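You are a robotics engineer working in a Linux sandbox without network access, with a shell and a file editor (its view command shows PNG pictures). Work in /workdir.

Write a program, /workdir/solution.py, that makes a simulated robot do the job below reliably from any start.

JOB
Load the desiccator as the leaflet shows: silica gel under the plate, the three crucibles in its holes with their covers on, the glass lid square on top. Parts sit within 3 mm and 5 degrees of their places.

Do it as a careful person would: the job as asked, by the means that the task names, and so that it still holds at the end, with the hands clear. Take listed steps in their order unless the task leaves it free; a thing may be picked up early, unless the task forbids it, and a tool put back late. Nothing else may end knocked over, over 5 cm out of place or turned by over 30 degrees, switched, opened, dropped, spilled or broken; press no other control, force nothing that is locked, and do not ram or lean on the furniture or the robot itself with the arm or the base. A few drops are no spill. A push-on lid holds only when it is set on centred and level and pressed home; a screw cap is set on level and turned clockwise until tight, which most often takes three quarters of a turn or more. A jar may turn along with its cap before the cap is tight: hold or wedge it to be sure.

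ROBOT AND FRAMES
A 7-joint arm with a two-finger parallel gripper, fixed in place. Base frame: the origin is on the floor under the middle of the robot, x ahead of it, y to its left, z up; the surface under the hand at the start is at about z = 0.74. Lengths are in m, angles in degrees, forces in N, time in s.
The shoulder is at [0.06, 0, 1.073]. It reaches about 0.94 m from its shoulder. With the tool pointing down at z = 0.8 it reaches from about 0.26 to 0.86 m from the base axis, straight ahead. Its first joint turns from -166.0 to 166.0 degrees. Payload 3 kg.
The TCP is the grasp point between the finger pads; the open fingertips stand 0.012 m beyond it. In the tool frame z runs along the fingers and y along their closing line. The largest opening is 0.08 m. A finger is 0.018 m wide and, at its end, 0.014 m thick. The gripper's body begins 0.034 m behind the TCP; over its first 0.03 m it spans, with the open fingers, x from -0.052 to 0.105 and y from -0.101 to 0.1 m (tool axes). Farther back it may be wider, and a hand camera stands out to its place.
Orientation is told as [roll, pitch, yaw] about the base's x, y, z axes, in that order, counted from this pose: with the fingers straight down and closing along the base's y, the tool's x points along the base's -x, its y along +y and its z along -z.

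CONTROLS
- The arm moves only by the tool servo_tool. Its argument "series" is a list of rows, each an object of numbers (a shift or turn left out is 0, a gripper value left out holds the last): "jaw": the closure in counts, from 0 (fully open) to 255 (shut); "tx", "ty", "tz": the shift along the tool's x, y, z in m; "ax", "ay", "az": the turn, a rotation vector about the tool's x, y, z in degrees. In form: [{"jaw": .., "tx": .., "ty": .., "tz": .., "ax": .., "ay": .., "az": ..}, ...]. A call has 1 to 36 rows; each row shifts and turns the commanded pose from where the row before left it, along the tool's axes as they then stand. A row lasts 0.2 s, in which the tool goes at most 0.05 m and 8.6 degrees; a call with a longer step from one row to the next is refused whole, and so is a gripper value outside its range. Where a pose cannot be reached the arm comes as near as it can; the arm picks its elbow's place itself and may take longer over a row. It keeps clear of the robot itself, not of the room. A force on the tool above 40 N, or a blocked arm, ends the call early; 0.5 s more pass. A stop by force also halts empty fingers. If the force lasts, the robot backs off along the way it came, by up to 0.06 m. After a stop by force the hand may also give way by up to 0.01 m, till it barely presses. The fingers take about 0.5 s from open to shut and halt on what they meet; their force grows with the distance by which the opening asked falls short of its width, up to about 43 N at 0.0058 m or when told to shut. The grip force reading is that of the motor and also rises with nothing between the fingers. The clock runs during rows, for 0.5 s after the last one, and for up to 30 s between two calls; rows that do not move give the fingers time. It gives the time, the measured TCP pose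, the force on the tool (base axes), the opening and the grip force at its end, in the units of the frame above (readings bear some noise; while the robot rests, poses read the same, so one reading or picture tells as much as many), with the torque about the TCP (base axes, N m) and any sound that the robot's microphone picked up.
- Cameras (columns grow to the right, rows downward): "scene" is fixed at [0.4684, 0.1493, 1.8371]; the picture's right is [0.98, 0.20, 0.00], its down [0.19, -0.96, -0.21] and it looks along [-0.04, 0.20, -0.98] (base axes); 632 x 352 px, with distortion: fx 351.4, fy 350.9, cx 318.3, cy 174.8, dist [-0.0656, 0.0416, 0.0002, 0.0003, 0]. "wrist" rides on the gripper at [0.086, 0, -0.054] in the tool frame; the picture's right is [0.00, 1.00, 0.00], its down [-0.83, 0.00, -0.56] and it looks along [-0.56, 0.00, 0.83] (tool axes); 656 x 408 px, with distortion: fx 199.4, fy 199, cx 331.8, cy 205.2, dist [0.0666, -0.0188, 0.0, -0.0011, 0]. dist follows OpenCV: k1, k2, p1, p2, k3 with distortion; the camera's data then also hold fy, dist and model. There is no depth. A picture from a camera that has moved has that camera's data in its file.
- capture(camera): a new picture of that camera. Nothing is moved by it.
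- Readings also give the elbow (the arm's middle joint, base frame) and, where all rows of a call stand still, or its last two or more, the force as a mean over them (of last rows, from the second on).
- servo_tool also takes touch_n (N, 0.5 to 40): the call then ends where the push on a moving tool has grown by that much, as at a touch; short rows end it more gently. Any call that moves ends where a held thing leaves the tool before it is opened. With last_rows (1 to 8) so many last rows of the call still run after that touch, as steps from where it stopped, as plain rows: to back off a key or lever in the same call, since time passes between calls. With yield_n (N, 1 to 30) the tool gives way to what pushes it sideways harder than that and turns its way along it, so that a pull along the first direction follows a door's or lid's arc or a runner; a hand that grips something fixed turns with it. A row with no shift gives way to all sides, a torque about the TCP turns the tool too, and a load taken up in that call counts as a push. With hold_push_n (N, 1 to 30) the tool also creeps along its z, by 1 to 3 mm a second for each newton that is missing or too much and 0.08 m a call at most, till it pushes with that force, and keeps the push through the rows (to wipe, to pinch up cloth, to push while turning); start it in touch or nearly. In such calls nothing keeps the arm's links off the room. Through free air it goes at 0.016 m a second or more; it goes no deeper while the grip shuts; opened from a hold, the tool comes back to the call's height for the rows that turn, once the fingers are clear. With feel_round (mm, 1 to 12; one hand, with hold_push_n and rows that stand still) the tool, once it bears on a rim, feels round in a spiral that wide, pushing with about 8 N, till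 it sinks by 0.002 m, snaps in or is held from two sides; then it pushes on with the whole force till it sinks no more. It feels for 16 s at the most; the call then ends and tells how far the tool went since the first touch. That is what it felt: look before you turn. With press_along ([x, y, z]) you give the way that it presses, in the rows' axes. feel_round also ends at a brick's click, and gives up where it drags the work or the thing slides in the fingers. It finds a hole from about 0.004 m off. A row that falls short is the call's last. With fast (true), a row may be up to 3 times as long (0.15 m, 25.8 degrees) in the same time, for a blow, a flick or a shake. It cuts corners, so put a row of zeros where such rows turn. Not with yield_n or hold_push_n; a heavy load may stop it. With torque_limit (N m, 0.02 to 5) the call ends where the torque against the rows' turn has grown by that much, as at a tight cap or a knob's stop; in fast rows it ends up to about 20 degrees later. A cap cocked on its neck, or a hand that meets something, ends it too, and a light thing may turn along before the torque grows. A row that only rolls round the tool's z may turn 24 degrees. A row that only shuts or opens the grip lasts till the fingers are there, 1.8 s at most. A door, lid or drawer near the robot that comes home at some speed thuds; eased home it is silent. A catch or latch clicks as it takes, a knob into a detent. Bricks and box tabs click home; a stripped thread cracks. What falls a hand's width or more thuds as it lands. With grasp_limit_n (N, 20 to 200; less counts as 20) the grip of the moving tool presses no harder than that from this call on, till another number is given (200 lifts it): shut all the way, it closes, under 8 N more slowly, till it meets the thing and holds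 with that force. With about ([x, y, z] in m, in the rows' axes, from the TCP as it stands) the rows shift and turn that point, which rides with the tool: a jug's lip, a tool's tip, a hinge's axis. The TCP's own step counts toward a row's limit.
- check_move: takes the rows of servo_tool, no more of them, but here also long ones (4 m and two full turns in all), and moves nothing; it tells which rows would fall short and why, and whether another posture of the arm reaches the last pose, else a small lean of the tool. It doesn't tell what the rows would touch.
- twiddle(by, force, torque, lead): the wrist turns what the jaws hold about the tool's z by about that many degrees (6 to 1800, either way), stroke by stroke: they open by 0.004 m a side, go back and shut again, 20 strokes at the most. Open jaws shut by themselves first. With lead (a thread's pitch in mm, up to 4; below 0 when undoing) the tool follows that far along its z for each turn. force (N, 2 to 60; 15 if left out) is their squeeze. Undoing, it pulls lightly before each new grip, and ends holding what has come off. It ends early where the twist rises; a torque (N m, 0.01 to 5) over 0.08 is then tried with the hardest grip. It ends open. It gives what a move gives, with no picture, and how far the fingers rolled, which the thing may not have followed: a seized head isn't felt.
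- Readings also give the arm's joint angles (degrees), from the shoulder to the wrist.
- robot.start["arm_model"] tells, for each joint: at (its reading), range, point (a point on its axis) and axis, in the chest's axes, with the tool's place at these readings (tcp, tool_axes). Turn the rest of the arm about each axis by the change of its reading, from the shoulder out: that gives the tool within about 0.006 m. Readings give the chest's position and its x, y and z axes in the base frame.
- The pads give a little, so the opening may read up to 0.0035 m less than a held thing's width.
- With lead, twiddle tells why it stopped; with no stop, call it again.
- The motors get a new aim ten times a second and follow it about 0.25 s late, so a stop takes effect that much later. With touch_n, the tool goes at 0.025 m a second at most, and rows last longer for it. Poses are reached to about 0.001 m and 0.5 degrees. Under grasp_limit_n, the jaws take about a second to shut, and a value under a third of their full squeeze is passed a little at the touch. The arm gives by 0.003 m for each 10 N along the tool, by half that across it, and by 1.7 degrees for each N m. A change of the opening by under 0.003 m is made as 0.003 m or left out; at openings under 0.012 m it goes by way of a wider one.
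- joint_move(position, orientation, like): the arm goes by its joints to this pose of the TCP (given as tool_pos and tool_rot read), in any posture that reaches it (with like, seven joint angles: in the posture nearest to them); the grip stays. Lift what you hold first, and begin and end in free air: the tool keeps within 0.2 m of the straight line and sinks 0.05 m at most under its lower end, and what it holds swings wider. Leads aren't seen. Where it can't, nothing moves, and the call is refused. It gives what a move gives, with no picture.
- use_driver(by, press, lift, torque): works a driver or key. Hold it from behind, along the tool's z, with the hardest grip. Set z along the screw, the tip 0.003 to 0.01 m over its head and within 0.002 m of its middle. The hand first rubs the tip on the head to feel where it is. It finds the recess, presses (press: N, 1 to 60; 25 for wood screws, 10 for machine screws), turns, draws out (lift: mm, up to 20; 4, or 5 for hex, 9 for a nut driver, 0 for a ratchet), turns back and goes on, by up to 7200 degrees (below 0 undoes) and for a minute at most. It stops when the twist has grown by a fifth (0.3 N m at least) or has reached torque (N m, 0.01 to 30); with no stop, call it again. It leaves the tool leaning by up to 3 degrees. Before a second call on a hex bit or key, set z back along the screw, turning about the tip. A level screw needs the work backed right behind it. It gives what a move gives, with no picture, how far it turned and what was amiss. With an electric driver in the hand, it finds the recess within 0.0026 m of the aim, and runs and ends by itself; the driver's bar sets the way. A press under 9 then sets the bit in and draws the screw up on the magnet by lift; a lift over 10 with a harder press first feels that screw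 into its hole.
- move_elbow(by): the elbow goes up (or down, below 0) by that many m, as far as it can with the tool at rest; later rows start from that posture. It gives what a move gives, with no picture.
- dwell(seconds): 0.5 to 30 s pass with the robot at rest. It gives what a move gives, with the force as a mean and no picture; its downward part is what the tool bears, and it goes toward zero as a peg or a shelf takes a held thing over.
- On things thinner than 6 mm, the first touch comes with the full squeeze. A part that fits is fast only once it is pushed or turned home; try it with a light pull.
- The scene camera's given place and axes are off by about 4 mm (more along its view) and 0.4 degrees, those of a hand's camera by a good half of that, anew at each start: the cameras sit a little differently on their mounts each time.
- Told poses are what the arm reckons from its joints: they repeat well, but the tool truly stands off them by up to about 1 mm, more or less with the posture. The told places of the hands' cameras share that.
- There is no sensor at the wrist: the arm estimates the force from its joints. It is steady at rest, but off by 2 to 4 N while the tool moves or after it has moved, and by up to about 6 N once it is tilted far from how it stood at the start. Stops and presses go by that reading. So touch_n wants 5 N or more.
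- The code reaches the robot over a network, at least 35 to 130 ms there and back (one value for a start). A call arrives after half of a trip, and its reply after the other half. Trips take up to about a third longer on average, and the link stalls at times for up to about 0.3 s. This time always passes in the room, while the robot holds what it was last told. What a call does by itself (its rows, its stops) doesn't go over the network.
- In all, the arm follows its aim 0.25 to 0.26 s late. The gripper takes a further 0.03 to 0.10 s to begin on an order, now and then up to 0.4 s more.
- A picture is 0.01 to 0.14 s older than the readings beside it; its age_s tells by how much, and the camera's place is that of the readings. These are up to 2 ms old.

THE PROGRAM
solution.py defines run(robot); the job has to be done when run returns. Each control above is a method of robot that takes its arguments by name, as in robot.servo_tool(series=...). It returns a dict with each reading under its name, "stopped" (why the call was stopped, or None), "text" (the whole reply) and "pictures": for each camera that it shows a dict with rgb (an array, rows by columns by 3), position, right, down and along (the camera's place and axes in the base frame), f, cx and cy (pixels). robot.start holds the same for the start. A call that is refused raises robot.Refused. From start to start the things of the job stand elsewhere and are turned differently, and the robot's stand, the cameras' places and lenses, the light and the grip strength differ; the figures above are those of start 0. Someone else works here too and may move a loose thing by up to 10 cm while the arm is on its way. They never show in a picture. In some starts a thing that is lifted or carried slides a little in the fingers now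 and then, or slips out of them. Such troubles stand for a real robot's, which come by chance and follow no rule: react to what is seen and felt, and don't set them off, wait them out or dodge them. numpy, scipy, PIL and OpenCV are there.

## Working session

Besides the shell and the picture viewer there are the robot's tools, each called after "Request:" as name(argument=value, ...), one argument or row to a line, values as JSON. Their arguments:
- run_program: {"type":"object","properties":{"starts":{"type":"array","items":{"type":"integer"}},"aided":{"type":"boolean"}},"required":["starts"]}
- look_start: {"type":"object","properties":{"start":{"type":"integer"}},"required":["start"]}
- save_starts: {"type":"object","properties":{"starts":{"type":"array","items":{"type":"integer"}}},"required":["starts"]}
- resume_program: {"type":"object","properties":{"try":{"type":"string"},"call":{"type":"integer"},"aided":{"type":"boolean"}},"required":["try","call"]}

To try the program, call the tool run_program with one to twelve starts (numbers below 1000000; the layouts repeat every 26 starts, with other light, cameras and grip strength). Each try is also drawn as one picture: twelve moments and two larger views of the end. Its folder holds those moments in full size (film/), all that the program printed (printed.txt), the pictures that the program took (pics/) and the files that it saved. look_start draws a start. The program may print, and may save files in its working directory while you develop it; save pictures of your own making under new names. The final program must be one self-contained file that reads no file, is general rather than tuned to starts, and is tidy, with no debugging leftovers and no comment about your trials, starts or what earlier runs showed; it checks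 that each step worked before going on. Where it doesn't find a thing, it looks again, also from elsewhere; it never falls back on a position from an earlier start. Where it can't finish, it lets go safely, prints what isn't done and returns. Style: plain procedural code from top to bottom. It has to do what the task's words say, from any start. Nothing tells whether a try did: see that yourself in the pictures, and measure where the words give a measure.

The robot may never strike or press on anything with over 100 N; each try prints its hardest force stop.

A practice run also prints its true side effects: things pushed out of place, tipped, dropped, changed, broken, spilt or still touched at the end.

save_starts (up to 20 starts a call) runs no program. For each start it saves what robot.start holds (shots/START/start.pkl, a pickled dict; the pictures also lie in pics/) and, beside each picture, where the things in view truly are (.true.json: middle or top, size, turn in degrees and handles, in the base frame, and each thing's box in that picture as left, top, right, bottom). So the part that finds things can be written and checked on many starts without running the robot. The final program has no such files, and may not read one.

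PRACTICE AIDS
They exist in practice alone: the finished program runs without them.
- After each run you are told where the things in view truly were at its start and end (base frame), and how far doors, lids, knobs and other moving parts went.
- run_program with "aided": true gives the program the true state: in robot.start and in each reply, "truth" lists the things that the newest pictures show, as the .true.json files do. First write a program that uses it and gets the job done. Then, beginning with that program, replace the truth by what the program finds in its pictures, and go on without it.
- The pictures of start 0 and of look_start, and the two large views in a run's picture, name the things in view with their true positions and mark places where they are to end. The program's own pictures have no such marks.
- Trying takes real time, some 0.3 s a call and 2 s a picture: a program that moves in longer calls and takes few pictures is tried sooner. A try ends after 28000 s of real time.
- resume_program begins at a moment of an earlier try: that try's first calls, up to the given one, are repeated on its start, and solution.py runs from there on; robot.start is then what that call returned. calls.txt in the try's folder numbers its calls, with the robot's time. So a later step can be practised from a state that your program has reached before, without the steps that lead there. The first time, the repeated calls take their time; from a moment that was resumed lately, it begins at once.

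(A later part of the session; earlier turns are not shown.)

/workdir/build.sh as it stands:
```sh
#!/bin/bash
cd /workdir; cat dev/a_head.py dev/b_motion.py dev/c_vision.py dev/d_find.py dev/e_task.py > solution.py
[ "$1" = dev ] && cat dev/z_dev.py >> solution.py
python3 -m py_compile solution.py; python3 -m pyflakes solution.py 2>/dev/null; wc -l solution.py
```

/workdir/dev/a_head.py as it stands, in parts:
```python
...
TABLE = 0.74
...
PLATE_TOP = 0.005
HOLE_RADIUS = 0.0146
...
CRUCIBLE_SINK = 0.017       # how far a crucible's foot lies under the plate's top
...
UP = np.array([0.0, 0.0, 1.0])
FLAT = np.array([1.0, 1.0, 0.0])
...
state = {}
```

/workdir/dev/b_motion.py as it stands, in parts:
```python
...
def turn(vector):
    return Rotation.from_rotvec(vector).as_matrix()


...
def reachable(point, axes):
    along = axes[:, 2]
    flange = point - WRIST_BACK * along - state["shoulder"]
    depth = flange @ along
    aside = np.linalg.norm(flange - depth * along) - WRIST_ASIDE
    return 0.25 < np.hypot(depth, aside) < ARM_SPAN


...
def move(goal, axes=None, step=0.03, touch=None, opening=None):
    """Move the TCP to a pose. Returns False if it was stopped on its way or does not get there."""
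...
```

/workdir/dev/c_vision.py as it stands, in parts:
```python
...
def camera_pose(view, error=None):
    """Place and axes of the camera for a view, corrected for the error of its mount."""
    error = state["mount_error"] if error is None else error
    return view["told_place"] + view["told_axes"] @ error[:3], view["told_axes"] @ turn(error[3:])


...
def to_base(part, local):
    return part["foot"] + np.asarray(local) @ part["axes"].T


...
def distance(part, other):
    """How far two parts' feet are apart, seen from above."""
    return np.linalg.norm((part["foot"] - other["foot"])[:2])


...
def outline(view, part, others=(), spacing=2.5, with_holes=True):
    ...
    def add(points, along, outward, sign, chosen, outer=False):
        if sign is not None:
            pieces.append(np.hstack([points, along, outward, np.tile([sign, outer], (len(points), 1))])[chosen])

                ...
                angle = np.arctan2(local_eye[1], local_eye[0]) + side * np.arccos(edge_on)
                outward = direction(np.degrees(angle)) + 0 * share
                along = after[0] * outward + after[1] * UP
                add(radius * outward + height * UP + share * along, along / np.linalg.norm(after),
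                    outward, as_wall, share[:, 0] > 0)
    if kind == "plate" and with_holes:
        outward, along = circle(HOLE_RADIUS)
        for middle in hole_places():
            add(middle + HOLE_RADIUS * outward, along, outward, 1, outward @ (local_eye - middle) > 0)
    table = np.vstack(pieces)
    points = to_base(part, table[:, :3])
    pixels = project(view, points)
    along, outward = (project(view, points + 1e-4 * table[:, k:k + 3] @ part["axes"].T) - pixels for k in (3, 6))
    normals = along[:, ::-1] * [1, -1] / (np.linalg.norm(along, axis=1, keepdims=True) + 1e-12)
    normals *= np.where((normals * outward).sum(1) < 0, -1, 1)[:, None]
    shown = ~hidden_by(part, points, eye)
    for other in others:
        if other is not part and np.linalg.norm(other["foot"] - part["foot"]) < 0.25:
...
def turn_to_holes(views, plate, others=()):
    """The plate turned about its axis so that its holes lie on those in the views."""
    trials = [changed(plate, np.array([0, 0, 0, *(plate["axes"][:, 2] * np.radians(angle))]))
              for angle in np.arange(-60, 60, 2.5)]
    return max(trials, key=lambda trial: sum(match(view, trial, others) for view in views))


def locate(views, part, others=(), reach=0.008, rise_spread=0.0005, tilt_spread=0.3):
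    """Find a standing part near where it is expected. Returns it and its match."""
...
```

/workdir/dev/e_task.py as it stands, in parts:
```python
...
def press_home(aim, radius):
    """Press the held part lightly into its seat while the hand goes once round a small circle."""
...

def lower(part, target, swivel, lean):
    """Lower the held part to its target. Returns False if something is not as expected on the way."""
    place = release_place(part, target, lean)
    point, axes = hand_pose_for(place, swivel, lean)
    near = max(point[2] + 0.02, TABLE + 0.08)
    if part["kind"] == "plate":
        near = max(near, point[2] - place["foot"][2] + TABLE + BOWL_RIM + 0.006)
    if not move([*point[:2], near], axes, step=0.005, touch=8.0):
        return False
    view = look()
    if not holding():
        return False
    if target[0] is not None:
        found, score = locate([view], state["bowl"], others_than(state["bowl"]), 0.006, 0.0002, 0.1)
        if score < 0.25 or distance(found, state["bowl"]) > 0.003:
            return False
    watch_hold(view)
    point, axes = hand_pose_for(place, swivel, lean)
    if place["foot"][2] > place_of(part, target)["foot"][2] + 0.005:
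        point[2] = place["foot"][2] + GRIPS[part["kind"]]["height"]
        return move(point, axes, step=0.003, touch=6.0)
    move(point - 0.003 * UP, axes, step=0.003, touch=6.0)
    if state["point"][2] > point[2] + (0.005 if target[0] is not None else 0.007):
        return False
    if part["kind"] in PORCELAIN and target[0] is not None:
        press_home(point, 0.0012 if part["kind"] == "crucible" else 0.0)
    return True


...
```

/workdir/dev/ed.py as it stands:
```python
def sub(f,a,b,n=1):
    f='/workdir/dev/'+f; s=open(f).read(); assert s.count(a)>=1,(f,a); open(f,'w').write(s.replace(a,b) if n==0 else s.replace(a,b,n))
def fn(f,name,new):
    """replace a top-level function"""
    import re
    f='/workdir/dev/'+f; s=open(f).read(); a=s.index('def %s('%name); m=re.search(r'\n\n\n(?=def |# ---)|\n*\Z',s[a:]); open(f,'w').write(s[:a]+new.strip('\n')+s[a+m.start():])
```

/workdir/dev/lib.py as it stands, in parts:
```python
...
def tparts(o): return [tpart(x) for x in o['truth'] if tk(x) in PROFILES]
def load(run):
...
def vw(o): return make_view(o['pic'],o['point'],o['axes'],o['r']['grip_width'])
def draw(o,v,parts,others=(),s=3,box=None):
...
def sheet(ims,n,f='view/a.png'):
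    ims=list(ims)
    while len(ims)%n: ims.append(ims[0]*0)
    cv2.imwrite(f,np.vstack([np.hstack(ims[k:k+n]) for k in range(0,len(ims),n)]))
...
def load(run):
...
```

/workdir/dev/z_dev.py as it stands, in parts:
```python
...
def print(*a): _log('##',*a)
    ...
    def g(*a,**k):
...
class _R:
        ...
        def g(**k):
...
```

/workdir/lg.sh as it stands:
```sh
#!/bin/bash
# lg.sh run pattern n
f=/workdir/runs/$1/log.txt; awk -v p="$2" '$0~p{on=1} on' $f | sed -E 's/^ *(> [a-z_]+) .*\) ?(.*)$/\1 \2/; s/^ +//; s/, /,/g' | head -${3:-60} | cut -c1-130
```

```bash
cd /workdir; ./lg.sh 019_start0 "## plate seated" 330 | grep -v -e '^watch' -e '^>' -e '< lower True' -e '< put_down True' -e '^move.*None'| sed -n 14,85p; grep -n -B1 -m1 "0.1948" runs/019_start0/log.txt
```

```text
locate (<bowl [516.3,454.1,740.1] 0 err[0,0,0] t0> 0.9665)
locate (<plate [516.5,454.2,785.1] 0 err[1,0,-1] t0> 0.9447)
pic 53 call 147
locate (<bowl [516.1,453.7,740.1] 0 err[0,0,0] t0> 0.7733)
held_pose (<crucible [544.9,481.1,793.7] 0 err[1,0,0] t1> 0.742)
move [0.5447,0.4812,0.8128] at [0.5441,0.4812,0.8169] stopped in row 9: the force on the tool changed by as much a [0.4,0.0,-0.3] 
press_home [0.5447,0.4812,0.8158] [0.5453,0.4816,0.8164] [-2.3,-1.5,5.5]
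pic 54 call 152
locate (<bowl [516.3,454.1,740.0] 0 err[0,0,0] t0> 0.9513)
locate (<crucible [545.7,481.6,773.7] 0 err[1,0,0] t1> 0.9552)
locate (<crucible [545.7,481.8,773.6] 0 err[1,0,0] t1> 0.956)
## crucible seated,1.2 mm off
< is_seated True t=240
< load True t=240
plan_grip (-15 0)
pic 55 call 156
locate (<crucible [705.9,293.9,744.3] 0 err[0,0,0] t0> 0.9078)
locate (<crucible [706.1,294.0,744.2] 0 err[0,0,0] t0> 0.907)
< come_over <crucible [705.9,293.9,744.3] 0 err[0,0,0] t0> t=245
pic 56 call 158
locate (<crucible [705.8,294.0,744.2] 0 err[0,0,0] t0> 0.7624)
< pick_up True t=251
pic 57 call 163
held_pose (<crucible [479.2,466.9,855.5] 0 err[-1,1,1] t0> 0.8039)
locate (<bowl [515.8,454.5,740.0] 0 err[0,0,0] t0> 0.9242)
locate (<plate [518.2,454.3,784.9] 0 err[1,-1,-1] t0> 0.8767)
pic 58 call 165
locate (<bowl [515.9,454.5,740.0] 0 err[0,1,0] t0> 0.8085)
held_pose (<crucible [480.3,465.5,792.9] 0 err[0,0,0] t0> 0.7759)
move [0.4809,0.4651,0.8111] at [0.4802,0.4649,0.8174] stopped in row 8: the force on the tool changed by as much a [-1.6,0.0,-0.6]
press_home [0.4809,0.4651,0.8141] [0.4811,0.4655,0.8173] [-1.6,-0.3,5.9]
pic 59 call 170
locate (<bowl [516.0,454.4,740.1] 0 err[0,0,0] t0> 0.914)
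locate (<crucible [478.5,466.9,773.5] 0 err[-1,1,-2] t8> 0.648)
locate (<crucible [485.1,464.4,774.6] 9 err[2,0,-1] t8> 0.8774)
pic 60 call 173
locate (<bowl [516.5,454.4,740.1] 0 err[1,0,0] t0> 0.9312)
locate (<crucible [479.0,466.8,772.4] 0 err[-1,1,-3] t8> 0.5781)
locate (<crucible [484.2,464.6,774.9] 8 err[2,0,0] t8> 0.861)
< is_seated False t=273
pic 61 call 175
locate (<bowl [516.2,454.1,740.0] 0 err[0,0,0] t0> 0.9305)
locate (<crucible [478.9,466.9,772.6] 0 err[-1,1,-2] t8> 0.7304)
locate (<crucible [483.7,463.6,775.5] 8 err[1,-1,0] t8> 0.9314)
< retrieve True t=277
plan_grip (-67.5 0)
pic 62 call 178
locate (<crucible [476.8,467.8,776.0] 0 err[-3,2,1] t8> 0.5423)
locate (<crucible [482.1,465.2,775.8] 7 err[0,0,1] t8> 0.7056)
< come_over <crucible [482.1,465.2,775.8] 7 err[0,0,1] t8> t=281
pic 63 call 180
locate (<crucible [481.6,465.4,775.5] 7 err[-1,0,0] t8> 0.7514)
< pick_up True t=287
pic 64 call 185
held_pose (<crucible [482.6,465.5,854.4] 1 err[0,0,0] t2> 0.8073)
locate (<bowl [516.2,454.3,740.1] 0 err[0,0,0] t0> 0.9379)
locate (<plate [520.1,454.1,784.9] 0 err[2,-1,-1] t0> 0.9022)
pic 65 call 187
locate (<bowl [515.8,454.6,740.0] 0 err[0,1,0] t0> 0.7484)
held_pose (<crucible [481.8,465.6,793.9] 0 err[0,1,0] t0> 0.7219)
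move [0.4828,0.4653,0.8128] at [0.4815,0.4658,0.8196] stopped in row 9: the force on the tool changed by as much a [-3.1,-1.1,1.6]
press_home [0.4828,0.4653,0.8158] [0.4838,0.466,0.8195] [-2.8,1.3,9.6]
pic 66 call 193
locate (<bowl [518.0,455.1,740.0] 0 err[0,0,0] t0> 0.9176)
locate (<crucible [480.9,467.7,773.2] 0 err[-2,2,-2] t7> 0.6832)
locate (<crucible [487.0,465.9,774.3] 9 err[1,1,-1] t7> 0.881)
pic 67 call 195
locate (<bowl [518.7,454.6,740.0] 0 err[1,0,0] t0> 0.91)
locate (<crucible [481.3,467.5,772.1] 0 err[-2,1,-3] t7> 0.6136)
locate (<crucible [486.3,465.5,774.5] 8 err[1,0,-1] t7> 0.8488)
< is_seated False t=308
pic 68 call 197
119-   pic 22 call 58
120:   locate (<bowl [515.7, 453.4, 740.0] 0 err[0, -1, 0] t0> 0.1948)
```

```bash
cd /workdir; python3 - <<'E'
exec(open('/workdir/dev/lib.py').read())
D=load('/workdir/runs/019_start0')
print({x['name']:x['size'] for x in D[1]['truth']})
ims=[]
for k in (22,58):
    o=D[k]; state['mount_error']=o['cal']; v=vw(o); b=[p for p in o['parts'] if p['kind']=='bowl']
    ims.append(draw(o,v,b,o['parts'],s=1))
sheet(ims,2)
E
```

```text
{'desiccator bowl': [0.18, 0.18, 0.086], 'silica gel can': [0.056, 0.056, 0.03], 'porcelain plate': [0.146, 0.146, 0.052], 'crucible': [0.04, 0.04, 0.04], 'crucible cover': [0.044, 0.044, 0.022], 'desiccator lid': [0.18, 0.18, 0.078], 'desiccator tray': [0.2, 0.38, 0.01], 'crucible tray': [0.29, 0.2, 0.01]}
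```

View /workdir/view/a.png

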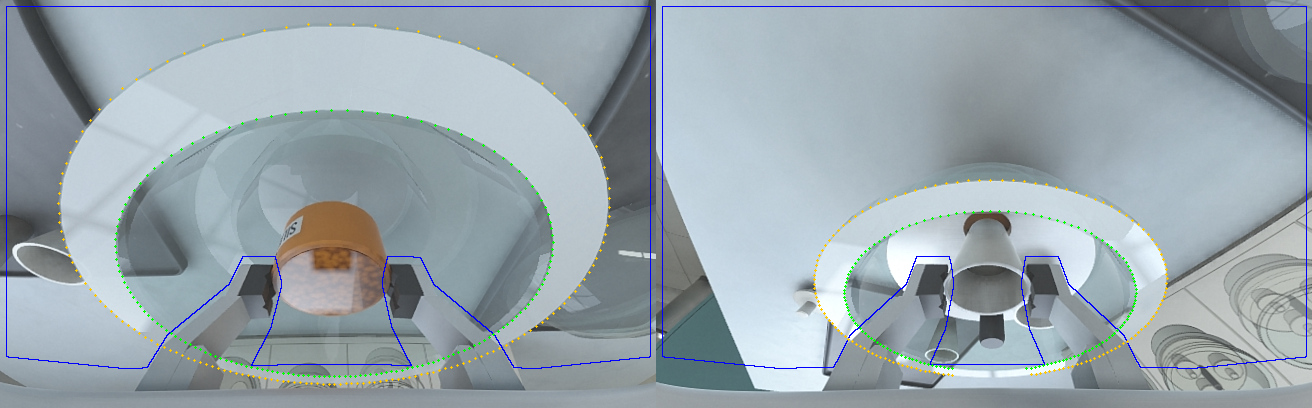

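```bash
cd /workdir; python3 - <<'E'
exec(open('/workdir/dev/ed.py').read())
sub('e_task.py','near = max(point[2] + 0.02, TABLE + 0.08)','near = max(point[2] + 0.02, TABLE + 0.10)')
sub('e_task.py','''    move(point - 0.003 * UP, axes, step=0.003, touch=6.0)
''','''    if part["kind"] == "crucible" and target[0] is not None and not tip_in(place, point, axes):
        return False
    move(point - 0.003 * UP, axes, step=0.003, touch=6.0)
''')
sub('e_task.py','press_home(point, 0.0012 if','press_home(point, 0.001 if')
sub('e_task.py','''def lower(part''','''def tip_in(place, point, axes):
    """Bring a crucible into its hole with its foot swung outwards and then right it, so that the foot
    comes down beside the can and not on it. Returns False if it does not go in."""
    outward = (place["foot"] - state["plate"]["foot"]) * FLAT
    outward /= np.linalg.norm(outward)
    pivot = to_base(place, CRUCIBLE_SINK * UP)
    for angle in (9.0, 6.0, 3.0):
        swing = turn(np.cross(outward, UP) * np.radians(angle))
        tipped = pivot + swing @ (point - pivot) + 0.0005 * outward + 0.001 * UP
        if reachable(tipped + 0.02 * UP, swing @ axes):
            break
    move(tipped + 0.02 * UP, swing @ axes)
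    move(tipped, swing @ axes, step=0.003, touch=6.0)
    if state["point"][2] > tipped[2] + 0.004:
        return False
    move(point + 0.0005 * UP, axes, step=0.001)
    return True


def lower(part''')
E
./build.sh dev
```

```text
1304 solution.py
```

Request:
run_program(
  starts=[0,23,19],
  aided=true,
)

```text
start 0: the program ran to its end; ended at 333 s after 218 calls; force stops 0; side effects: none; picture: runs/020_start0/film.png
truly, at the start (base frame, m): desiccator bowl middle [0.516, 0.454, 0.783], turned -26.0 degrees; silica gel can middle [0.808, 0.092, 0.755], turned -9.0 degrees; porcelain plate middle [0.262, 0.552, 0.77], turned -21.0 degrees; crucible middle [0.655, 0.345, 0.764], turned -45.0 degrees; crucible cover middle [0.55, 0.224, 0.753], turned -169.0 degrees; crucible middle [0.706, 0.294, 0.764], turned -45.0 degrees; crucible cover middle [0.646, 0.235, 0.755], turned -45.0 degrees; crucible middle [0.757, 0.243, 0.764], turned -45.0 degrees; crucible cover middle [0.699, 0.182, 0.755], turned -45.0 degrees; desiccator lid middle [0.389, 0.699, 0.783], turned -41.0 degrees; desiccator tray middle [0.331, 0.632, 0.745], turned -41.0 degrees
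truly, at the end (base frame, m): desiccator bowl middle [0.517, 0.455, 0.783], turned -26.0 degrees; porcelain plate middle [0.519, 0.455, 0.812], turned -46.0 degrees; crucible middle [0.528, 0.418, 0.794], turned 57.0 degrees; crucible cover middle [0.529, 0.419, 0.819], turned -174.0 degrees; crucible middle [0.481, 0.466, 0.794], turned -73.0 degrees; crucible cover middle [0.483, 0.466, 0.819], turned -26.0 degrees; crucible cover middle [0.547, 0.482, 0.819], turned -16.0 degrees; desiccator lid middle [0.516, 0.455, 0.865], turned -61.0 degrees; desiccator tray middle [0.331, 0.632, 0.745], turned -41.0 degrees; crucible tray middle [0.7, 0.241, 0.745], turned -45.0 degrees
cpu 33 pics 67 picks 9 ['The desiccator is loaded.']

start 23: the program ran to its end; ended at 600 s after 409 calls; force stops 0; side effects: none; picture: runs/020_start23/film.png
truly, at the start (base frame, m): desiccator bowl middle [0.528, 0.324, 0.783], turned -50.0 degrees; silica gel can middle [0.938, -0.006, 0.755], turned 117.0 degrees; porcelain plate middle [0.299, 0.409, 0.77], turned -20.0 degrees; crucible middle [0.725, 0.204, 0.764], turned -45.0 degrees; crucible cover middle [0.605, 0.085, 0.751], turned -164.0 degrees; crucible middle [0.776, 0.153, 0.764], turned -45.0 degrees; crucible cover middle [0.717, 0.093, 0.755], turned -45.0 degrees; crucible middle [0.827, 0.102, 0.764], turned -45.0 degrees; crucible cover middle [0.769, 0.041, 0.755], turned -45.0 degrees; desiccator lid middle [0.424, 0.558, 0.783], turned -40.0 degrees; desiccator tray middle [0.367, 0.491, 0.745], turned -40.0 degrees
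truly, at the end (base frame, m): desiccator bowl middle [0.53, 0.325, 0.783], turned -49.0 degrees; silica gel can middle [0.531, 0.326, 0.761], turned -124.0 degrees; porcelain plate middle [0.532, 0.326, 0.812], turned -42.0 degrees; crucible middle [0.725, 0.204, 0.764], turned -45.0 degrees; crucible cover middle [0.605, 0.085, 0.751], turned -164.0 degrees; crucible middle [0.544, 0.289, 0.794], turned 21.0 degrees; crucible cover middle [0.717, 0.093, 0.755], turned -45.0 degrees; crucible middle [0.558, 0.356, 0.794], turned -7.0 degrees; crucible cover middle [0.769, 0.041, 0.755], turned -45.0 degrees; desiccator lid middle [0.424, 0.558, 0.783], turned -40.0 degrees; desiccator tray middle [0.367, 0.491, 0.745], turned -40.0 degrees
cpu 50 pics 118 picks 15 ['Not done: a crucible is not in its hole, nor are the steps after that.']

start 19: the program ran to its end; ended at 666 s after 453 calls; force stops 0; side effects: none; picture: runs/020_start19/film.png
truly, at the start (base frame, m): desiccator bowl middle [0.539, 0.466, 0.783], turned -56.0 degrees; silica gel can middle [0.775, 0.036, 0.755], turned 0.0 degrees; porcelain plate middle [0.219, 0.577, 0.77], turned -27.0 degrees; crucible middle [0.655, 0.345, 0.764], turned -45.0 degrees; crucible cover middle [0.573, 0.194, 0.751], turned 137.0 degrees; crucible middle [0.706, 0.294, 0.764], turned -45.0 degrees; crucible cover middle [0.646, 0.235, 0.755], turned -45.0 degrees; crucible middle [0.757, 0.243, 0.764], turned -45.0 degrees; crucible cover middle [0.699, 0.182, 0.755], turned -45.0 degrees; desiccator lid middle [0.362, 0.708, 0.783], turned -47.0 degrees; crucible tray middle [0.7, 0.24, 0.745], turned -45.0 degrees
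truly, at the end (base frame, m): desiccator bowl middle [0.541, 0.467, 0.783], turned -56.0 degrees; porcelain plate middle [0.542, 0.469, 0.812], turned -58.0 degrees; crucible middle [0.543, 0.43, 0.795], turned -19.0 degrees; crucible cover middle [0.573, 0.194, 0.751], turned 137.0 degrees; crucible middle [0.507, 0.488, 0.794], turned -82.0 degrees; crucible cover middle [0.646, 0.235, 0.755], turned -45.0 degrees; crucible middle [0.575, 0.49, 0.794], turned -22.0 degrees; crucible cover middle [0.699, 0.182, 0.755], turned -45.0 degrees; desiccator lid middle [0.362, 0.708, 0.783], turned -47.0 degrees; crucible tray middle [0.7, 0.24, 0.745], turned -45.0 degrees; desiccator tray middle [0.297, 0.648, 0.745], turned -47.0 degrees
cpu 58 pics 133 picks 16 ['Not done: a crucible is not in its hole, nor are the steps after that.']
```

```bash
cd /workdir; for r in 020_start23 020_start19; do echo == $r; ./lg.sh $r "## can seated" 600 | grep -e '^move.*stopped' -e '^press' -e '##' -e False -e 'locate (<plate' -e 'held_pose (<cru' -e 'plan_grip' | head -48 | cut -c1-100; done
```

```text
== 020_start23
## can seated,1.5 mm off
plan_grip (0 0)
locate (<plate [299.8,410.8,744.2] 0 err[1,2,0] t0> 0.9673)
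locate (<plate [299.8,410.8,744.3] 0 err[1,2,0] t0> 0.9666)
locate (<plate [299.8,410.8,744.2] 0 err[1,2,0] t0> 0.9673)
locate (<plate [299.7,410.9,744.3] 0 err[1,2,0] t0> 0.948)
move [0.5284,0.3247,0.8273] at [0.5295,0.3249,0.8307] stopped in row 18: the force on the tool chang
locate (<plate [530.4,325.6,785.7] 0 err[1,2,0] t0> 0.9737)
locate (<plate [530.5,325.7,785.7] 0 err[1,2,0] t0> 0.9745)
locate (<plate [530.4,325.7,785.6] 0 err[1,2,0] t0> 0.9743)
## plate seated,1.6 mm off
plan_grip (0 0)
held_pose (<crucible [557.0,353.2,855.0] 1 err[0,0,1] t1> 0.8556)
locate (<plate [530.5,325.7,785.5] 0 err[1,2,0] t0> 0.9632)
held_pose (<crucible [557.7,353.1,797.3] 0 err[1,1,0] t1> 0.6973)
move [0.5581,0.3536,0.8133] at [0.5579,0.3538,0.8173] stopped in row 3: the force on the tool change
press_home [0.5581,0.3536,0.8163] [0.5584,0.3541,0.8169] [-3.3,-0.7,5.8]
## crucible seated,1.2 mm off
plan_grip (0 0)
move [0.777,0.1539,0.8174] at [0.7768,0.1548,0.8173] stopped in row 4: the held thing left the tool;
< pick_up False t=308
plan_grip (-7.5 0)
move [0.7748,0.1625,0.8166] at [0.7749,0.1616,0.8165] stopped in row 4: the held thing left the tool
< pick_up False t=321
plan_grip (-7.5 0)
held_pose (<crucible [540.3,287.3,853.6] 1 err[2,-1,1] t1> 0.7188)
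locate (<plate [531.1,326.6,785.7] 0 err[1,2,0] t0> 0.7113)
held_pose (<crucible [541.2,288.2,798.9] 0 err[1,-1,1] t1> 0.7418)
move [0.5415,0.2897,0.8126] at [0.5412,0.2907,0.8161] stopped in row 3: the force on the tool change
press_home [0.5415,0.2897,0.8156] [0.5417,0.2906,0.8159] [-4.0,0.8,7.7]
< is_seated False t=359
plan_grip (82.5 0)
held_pose (<crucible [541.9,290.3,854.2] 0 err[1,0,0] t0> 0.7126)
locate (<plate [530.9,327.1,785.8] 0 err[1,1,0] t0> 0.8082)
held_pose (<crucible [541.6,290.4,798.6] 0 err[2,-1,1] t1> 0.747)
move [0.5407,0.2929,0.8164] at [0.5404,0.2922,0.8177] stopped in row 8: the force on the tool change
move [0.5416,0.2896,0.8127] at [0.5416,0.2895,0.817] stopped in row 3: the force on the tool changed
press_home [0.5416,0.2896,0.8157] [0.5417,0.2896,0.8167] [-2.8,-1.2,7.0]
< is_seated False t=393
plan_grip (75 0)
held_pose (<crucible [541.4,292.1,853.6] 0 err[1,0,1] t0> 0.7326)
locate (<plate [531.4,327.2,785.8] 0 err[1,1,0] t0> 0.778)
held_pose (<crucible [542.0,289.4,796.1] 0 err[1,-1,0] t1> 0.7617)
move [0.5411,0.2936,0.8167] at [0.5412,0.2929,0.8188] stopped in row 9: the force on the tool change
move [0.5421,0.2903,0.8131] at [0.5421,0.2905,0.8177] stopped in row 3: the force on the tool change
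press_home [0.5421,0.2903,0.8161] [0.5426,0.2906,0.8174] [-1.9,-0.5,7.2]
< is_seated False t=427
plan_grip (82.5 0)
== 020_start19
## can seated,0.2 mm off
plan_grip (0 0)
locate (<plate [218.5,576.2,743.6] 0 err[-1,-1,0] t0> 0.9734)
locate (<plate [218.5,576.3,743.6] 0 err[-1,-1,0] t0> 0.9734)
locate (<plate [218.5,576.2,743.6] 0 err[-1,-1,0] t0> 0.9734)
locate (<plate [218.4,576.3,743.9] 0 err[-1,-1,0] t0> 0.9506)
move [0.5384,0.4653,0.8272] at [0.5385,0.4655,0.8299] stopped in row 18: the force on the tool chang
locate (<plate [539.1,465.7,785.1] 0 err[0,0,-1] t0> 0.9824)
locate (<plate [539.2,465.8,785.0] 0 err[0,0,-1] t0> 0.9818)
locate (<plate [539.1,465.7,784.9] 0 err[0,0,-1] t0> 0.9828)
## plate seated,1.2 mm off
plan_grip (-7.5 0)
held_pose (<crucible [571.5,482.7,853.9] 4 err[-2,-1,1] t4> 0.8591)
locate (<plate [539.1,465.7,785.0] 0 err[0,0,-1] t0> 0.9555)
held_pose (<crucible [572.4,486.9,798.0] 0 err[-2,-1,1] t1> 0.773)
move [0.5701,0.4853,0.8163] at [0.5706,0.4847,0.8327] stopped in row 3: the force on the tool change
< lower False t=192
held_pose (<crucible [572.4,485.8,855.0] 1 err[-2,-1,0] t1> 0.893)
locate (<plate [539.4,465.6,785.0] 0 err[-1,0,-1] t0> 0.9559)
held_pose (<crucible [572.3,486.5,797.6] 0 err[-3,-1,2] t1> 0.7248)
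move [0.5704,0.4851,0.8163] at [0.5699,0.4851,0.8326] stopped in row 3: the force on the tool change
< lower False t=201
held_pose (<crucible [573.0,483.9,854.8] 3 err[-2,-1,1] t3> 0.8944)
locate (<plate [539.4,465.7,785.0] 0 err[-1,0,-1] t0> 0.9599)
held_pose (<crucible [573.0,486.8,798.7] 0 err[-2,-1,1] t1> 0.7444)
move [0.5705,0.4851,0.8161] at [0.5707,0.4852,0.8323] stopped in row 3: the force on the tool change
< lower False t=210
held_pose (<crucible [572.5,487.3,855.5] 0 err[-2,-1,0] t1> 0.8823)
locate (<plate [539.5,466.0,785.0] 0 err[-1,0,-1] t0> 0.9567)
held_pose (<crucible [571.8,486.2,797.5] 0 err[-2,-2,0] t1> 0.7658)
move [0.5707,0.4854,0.8162] at [0.5706,0.486,0.8324] stopped in row 4: the force on the tool changed
< lower False t=220
held_pose (<crucible [572.6,486.1,856.1] 0 err[-1,-1,0] t1> 0.8895)
locate (<plate [539.7,466.1,785.1] 0 err[0,0,-1] t0> 0.9555)
held_pose (<crucible [573.1,487.1,797.7] 0 err[-2,-1,1] t1> 0.7551)
move [0.5708,0.4854,0.8163] at [0.571,0.4857,0.8326] stopped in row 4: the force on the tool changed
< lower False t=229
< put_down False t=229
held_pose (<crucible [757.2,243.7,855.2] 0 err[-2,0,0] t1> 0.9656)
held_pose (<crucible [756.6,243.5,797.1] 1 err[-2,0,0] t1> 0.9366)
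move [0.7568,0.2432,0.7834] at [0.7581,0.2433,0.7867] stopped in row 20: the force on the tool chang
plan_grip (0 0)
held_pose (<crucible [571.5,486.8,855.2] 1 err[-2,-1,0] t0> 0.8602)
locate (<plate [539.5,466.1,785.0] 0 err[-1,0,-1] t0> 0.9611)
held_pose (<crucible [571.7,486.7,798.0] 0 err[-2,-1,0] t0> 0.7578)
move [0.5722,0.4869,0.8124] at [0.5723,0.4868,0.8164] stopped in row 3: the force on the tool change
press_home [0.5722,0.4869,0.8154] [0.5733,0.4876,0.8162] [2.0,2.2,6.0]
## crucible seated,1.7 mm off
```

```bash
cd /workdir; ./lg.sh 020_start23 "press_home .0.5415" 22; ./lg.sh 020_start19 "## crucible seated, 1.7" 200 | grep -e '^move.*stopped' -e '^press' -e '##' -e False -e 'locate (<plate' -e 'held_pose (<cru' -e 'plan_grip' -e 'locate (<cruc.* 77' | head -40 | cut -c1-100;
```

```text
press_home [0.5415,0.2897,0.8156] [0.5417,0.2906,0.8159] [-4.0,0.8,7.7]
< lower True t=352
< put_down True t=353
> is_seated 
move [0.5416,0.2905,0.8877] at [0.5418,0.2898,0.8841] None [0.7,-0.6,-1.1] 0.0473
pic 66 call 228
locate (<bowl [529.8,324.5,740.0] 0 err[2,0,0] t0> 0.9734)
locate (<crucible [542.0,289.9,773.7] 0 err[1,2,0] t5> 0.7209)
locate (<crucible [542.4,286.6,774.2] 5 err[1,0,0] t5> 0.946)
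pic 67 call 231
locate (<bowl [529.2,325.1,740.0] 0 err[1,1,0] t0> 0.963)
locate (<crucible [541.9,291.4,772.3] 0 err[1,3,-2] t5> 0.7477)
locate (<crucible [541.7,287.8,773.2] 5 err[1,1,-1] t5> 0.8632)
< is_seated False t=359
> retrieve <crucible [541.7,287.8,773.2] 5 err[1,1,-1] t5>
pic 68 call 233
locate (<bowl [529.3,325.4,740.1] 0 err[1,1,0] t0> 0.928)
locate (<crucible [542.8,291.9,770.8] 0 err[2,4,-3] t5> 0.7571)
locate (<crucible [541.5,287.5,774.8] 5 err[0,1,1] t5> 0.8403)
< retrieve True t=360
plan_grip (82.5 0)
> come_over <crucible [541.5,287.5,774.8] 5 err[0,1,1] t5> 82.5 0
## crucible seated,1.7 mm off
plan_grip (-15 0)
held_pose (<crucible [504.8,483.9,855.6] 1 err[-1,1,1] t0> 0.7468)
locate (<plate [541.7,466.5,784.8] 0 err[1,0,-1] t0> 0.8552)
held_pose (<crucible [507.1,484.5,796.5] 0 err[-2,0,0] t0> 0.6242)
move [0.5109,0.4832,0.8157] at [0.5098,0.4843,0.819] stopped in row 8: the force on the tool changed
move [0.5078,0.4849,0.812] at [0.5076,0.485,0.8169] stopped in row 3: the force on the tool changed 
press_home [0.5078,0.4849,0.815] [0.5078,0.4857,0.8165] [-2.0,-1.0,8.1]
## crucible seated,1.3 mm off
plan_grip (67.5 0)
held_pose (<crucible [541.8,428.5,853.4] 1 err[-1,-1,0] t1> 0.7196)
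locate (<plate [541.2,467.8,785.0] 0 err[-1,1,-1] t0> 0.706)
held_pose (<crucible [542.4,429.1,797.1] 0 err[-1,-2,0] t1> 0.7097)
move [0.5422,0.4318,0.8171] at [0.5422,0.4307,0.8189] stopped in row 8: the force on the tool change
move [0.5423,0.4281,0.8133] at [0.5422,0.4282,0.8177] stopped in row 3: the force on the tool change
press_home [0.5423,0.4281,0.8163] [0.543,0.4286,0.8176] [-2.2,-2.2,9.7]
< is_seated False t=353
plan_grip (52.5 0)
held_pose (<crucible [541.8,430.2,855.0] 0 err[0,-2,0] t0> 0.6853)
locate (<plate [540.8,468.6,785.1] 0 err[0,1,-1] t0> 0.7487)
held_pose (<crucible [540.7,430.0,797.2] 1 err[0,-2,0] t1> 0.7298)
move [0.5417,0.4297,0.8126] at [0.5415,0.4306,0.8163] stopped in row 3: the force on the tool change
press_home [0.5417,0.4297,0.8156] [0.542,0.4306,0.8162] [-1.5,-0.2,7.9]
< is_seated False t=387
plan_grip (52.5 0)
held_pose (<crucible [541.4,429.7,854.8] 0 err[-1,-2,1] t0> 0.697)
locate (<plate [540.2,469.0,785.2] 0 err[-1,0,-1] t0> 0.7523)
held_pose (<crucible [540.9,429.6,796.9] 0 err[0,-1,1] t0> 0.7147)
move [0.5411,0.4338,0.8157] at [0.5414,0.4327,0.8181] stopped in row 8: the force on the tool change
move [0.5412,0.4304,0.8121] at [0.5416,0.4299,0.8171] stopped in row 2: the force on the tool change
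press_home [0.5412,0.4304,0.8151] [0.5417,0.4302,0.8169] [-1.3,-2.8,8.7]
< is_seated False t=422
plan_grip (52.5 0)
held_pose (<crucible [540.4,430.9,854.3] 0 err[0,-2,0] t0> 0.6938)
locate (<plate [540.0,469.1,785.3] 0 err[-1,0,-1] t0> 0.7151)
held_pose (<crucible [540.3,430.4,796.1] 0 err[-1,-2,0] t0> 0.7153)
move [0.5407,0.4343,0.816] at [0.5417,0.4336,0.8186] stopped in row 8: the force on the tool changed
move [0.5408,0.4309,0.8124] at [0.541,0.4307,0.8176] stopped in row 2: the force on the tool changed
press_home [0.5408,0.4309,0.8154] [0.5411,0.4309,0.8173] [-3.6,-4.1,8.7]
```

```bash
cd /workdir; cat > dev/t_bias.py <<'E'
exec(open('/workdir/dev/lib.py').read())
import collections
for run in sys.argv[1:]:
    D=load('runs/'+run); res=collections.defaultdict(list)
    for k,o in enumerate(D[10:75]):
        state['mount_error']=o['cal']; T=tparts(o); v=None
        for p in T:
            if p['tilt']>1 or distance(p,dict(foot=o['point']))>0.05: continue
            if p['kind'] in('can','lid'): continue
            v=v or vw(o); eye,ax=camera_pose(v)
            held=o['r']['grip_force']>5 and distance(p,dict(foot=o['point']))<0.01 and o['point'][2]-p['foot'][2]<0.05
            ctx='held' if held else 'tray' if p['foot'][2]<0.75 else 'bowl'
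            if p['kind']=='plate': p=turn_to_holes([v],p,T)
            others=[q for q in T if q['kind']!=p['kind'] or distance(p,q)>0.001]
            f,s=locate([v],p,others,0.003,0.00005,0.1); g,s2=locate([v],p,others,0.003,0.004,0.1)
            if s<0.55: continue
            u=o['axes'][:,0]*-FLAT; u/=np.linalg.norm(u); w=np.cross(UP,u)
            hi='hi' if o['point'][2]>0.87 else 'lo'
            res[p['kind'],ctx,hi].append([(f['foot']-p['foot'])@u,(f['foot']-p['foot'])@w,(g['foot']-p['foot'])@u,(g['foot']-p['foot'])[2],s/1000])
    print(run,np.round(D[-1]['cal']*1000,1))
    for k,r in sorted(res.items()):
        if len(r)>1: print('  ',' '.join(k),len(r),np.round(np.mean(r,0)*1000,1),'sd',np.round(np.std(r,0)[:2]*1000,1))
E
python3 dev/t_bias.py 020_start0 020_start19 > /tmp/a.txt & python3 dev/t_bias.py 020_start23 019_start7; wait; cat /tmp/a.txt
```

```text
020_start23 [-0.5  0.4  0.4  1.5 -0.9  2.2]
   bowl tray hi 17 [ 1.2 -0.1  1.1  0.2  0.9] sd [0.5 0.9]
   bowl tray lo 6 [ 0.6 -1.1  0.7  0.1  0.9] sd [0.6 1.1]
   cover tray hi 3 [ 0.7  0.1 -0.2  1.8  0.7] sd [0.3 0.1]
   crucible bowl hi 2 [1.8 0.1 1.8 0.  0.8] sd [0.  0.1]
   crucible held hi 3 [ 0.7 -0.9 -0.4  0.8  0.7] sd [1.  0.6]
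   crucible held lo 3 [ 0.5 -0.8 -0.2  0.6  0.7] sd [1.  0.7]
   crucible tray hi 5 [1.  0.  0.8 0.3 0.9] sd [0.2 0.5]
   crucible tray lo 8 [0.7 0.8 0.7 0.1 0.9] sd [0.2 0.4]
   plate bowl hi 10 [ 1.4 -0.4  1.7 -0.4  0.9] sd [0.7 0.9]
   plate bowl lo 5 [ 1.1 -1.   1.2 -0.1  0.8] sd [0.3 0.7]
   plate held hi 2 [1.8 0.5 1.6 0.3 0.8] sd [0.  0.1]
   plate tray lo 2 [2.1 0.3 2.  0.3 1. ] sd [0. 0.]
019_start7 [ 0.3  0.1 -2.8  7.4  7.  -3. ]
   bowl tray hi 23 [-0.3  0.1 -0.4  0.1  0.9] sd [0.4 0.4]
   bowl tray lo 6 [-0.5  0.  -0.4  0.   0.8] sd [0.5 0.3]
   cover bowl hi 14 [ 0.2  0.   0.4 -0.3  0.7] sd [0.4 0.5]
   cover held hi 3 [-0.5  0.2 -1.8  1.1  0.7] sd [0.4 0.1]
   cover held lo 3 [-0.2 -0.2 -0.7  0.4  0.8] sd [0.5 0.1]
   cover tray hi 4 [-0.4  0.7 -0.5  0.4  0.8] sd [0.5 0.3]
   cover tray lo 6 [-0.4  0.4 -0.4 -0.2  0.8] sd [0.3 0.3]
   crucible bowl hi 15 [-0.5  0.1 -1.9  3.2  0.9] sd [0.8 0.8]
   crucible bowl lo 2 [ 0.3 -0.1 -2.1  2.9  0.7] sd [0.2 0.2]
   crucible held hi 2 [-0.5 -0.5 -0.5  0.   0.6] sd [0.1 0.2]
   crucible held lo 3 [-0.3  0.2 -4.3  2.6  0.6] sd [0.2 0.3]
   crucible tray hi 3 [ 0.1  0.3  0.4 -0.5  0.9] sd [0.1 0.4]
   crucible tray lo 6 [ 0.1 -0.  -0.2  0.3  0.9] sd [0.2 0.7]
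   plate bowl hi 11 [ 0.2  0.4  0.8 -0.5  0.7] sd [0.3 0.4]
   plate bowl lo 5 [ 0.6  0.4  0.9 -0.2  0.7] sd [0.8 0.3]
   plate tray lo 2 [ 0.4 -0.4  0.5 -0.3  1. ] sd [0.  0.1]
020_start0 [ 0.   0.7  2.7  2.4  0.7 -0.5]
   bowl tray hi 24 [ 0.1 -0.3 -0.1  0.3  0.9] sd [0.3 0.5]
   bowl tray lo 7 [-0.1 -0.2 -0.1  0.   0.9] sd [0.5 0.4]
   cover bowl hi 14 [ 0.2 -0.6  0.6 -0.6  0.7] sd [0.4 0.2]
   cover held hi 3 [-0.5 -0.5 -2.5  1.3  0.7] sd [0.4 0.4]
   cover held lo 3 [-0.5 -0.6 -1.3  0.6  0.8] sd [0.6 0.4]
   cover tray lo 4 [ 0.1 -0.2 -0.3  0.2  0.9] sd [0.4 0.5]
   crucible bowl hi 11 [ 0.2 -1.5 -1.8  5.7  0.9] sd [0.3 1.4]
   crucible held hi 3 [ 0.1 -0.4 -1.1  0.8  0.7] sd [0.4 0.4]
   crucible held lo 3 [-0.4  0.  -1.3  0.6  0.7] sd [1.2 0.9]
   crucible tray hi 3 [ 0.1 -0.2  0.   0.2  0.9] sd [0.1 0.1]
   crucible tray lo 6 [ 0.2 -0.  -0.2  0.4  0.8] sd [0.2 0.1]
   plate bowl hi 18 [ 0.9 -0.5  1.3 -0.6  0.8] sd [0.6 0.5]
   plate bowl lo 6 [ 0.9 -0.4  1.  -0.2  0.8] sd [1.  0.4]
   plate held hi 2 [-0.1 -0.4  0.  -0.2  0.7] sd [0.1 0.2]
   plate tray lo 2 [ 0.7 -0.2  0.6  0.3  1. ] sd [0.1 0.2]
020_start19 [ 2.3  1.5 -2.4  0.2 -0.5 -1.4]
   bowl tray hi 25 [-0.7  0.1 -0.7  0.1  0.9] sd [0.3 0.4]
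   bowl tray lo 11 [-0.9  0.2 -0.9 -0.1  0.7] sd [0.5 0.4]
   cover tray hi 3 [-1.3  0.1 -1.6  0.8  0.7] sd [0.2 0.4]
   crucible bowl hi 2 [-0.5  0.4  0.2 -0.9  0.8] sd [0.  0.3]
   crucible held hi 8 [-1.4  0.3 -2.   0.4  0.8] sd [0.6 0.2]
   crucible held lo 10 [-1.5  0.1 -2.4  0.6  0.8] sd [0.5 0.4]
   crucible tray hi 4 [-1.1  0.1 -1.2  0.1  0.9] sd [0.1 0.4]
   crucible tray lo 8 [-1.3  0.3 -1.5  0.3  0.9] sd [0.5 0.4]
   plate bowl hi 18 [-0.5  0.3  0.1 -1.   0.9] sd [0.4 0.4]
   plate bowl lo 11 [-0.4  0.3 -0.4 -0.4  0.9] sd [0.4 0.5]
   plate held hi 2 [-0.1  0.1  0.  -0.2  0.7] sd [0.2 0.2]
   plate tray lo 2 [-0.9  0.4 -0.8 -0.3  1. ] sd [0.1 0.1]
```

```bash
cd /workdir; cp dev/c_vision.py /tmp/c_old.py; python3 - <<'E'
exec(open('/workdir/dev/ed.py').read())
sub('c_vision.py','''            add(middle + HOLE_RADIUS * outward, along, outward, 1, outward @ (local_eye - middle) > 0)
''','''            upper = middle + HOLE_RADIUS * outward
            sunk = (local_eye - middle) * FLAT * PLATE_TOP / max(local_eye[2], 0.01)
            add(upper, along, outward, 1, np.linalg.norm(upper - sunk - middle, axis=1) < HOLE_RADIUS)
            add(upper + sunk, along, outward, 1, np.linalg.norm(upper + sunk - middle, axis=1) < HOLE_RADIUS)
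''')
E
python3 - <<'E'
exec(open('/workdir/dev/lib.py').read())
D=load('/workdir/runs/020_start19')
ims=[]
for k in (5,6,7,8):
    o=D[k]; state['mount_error']=D[-1]['cal']; v=vw(o); b=[p for p in D[12]['parts'] if p['kind']=='plate']
    ims.append(draw(o,v,b,(),s=3,box=640)[100:540])
sheet(ims,2)
E
```

```text
(no output)
```

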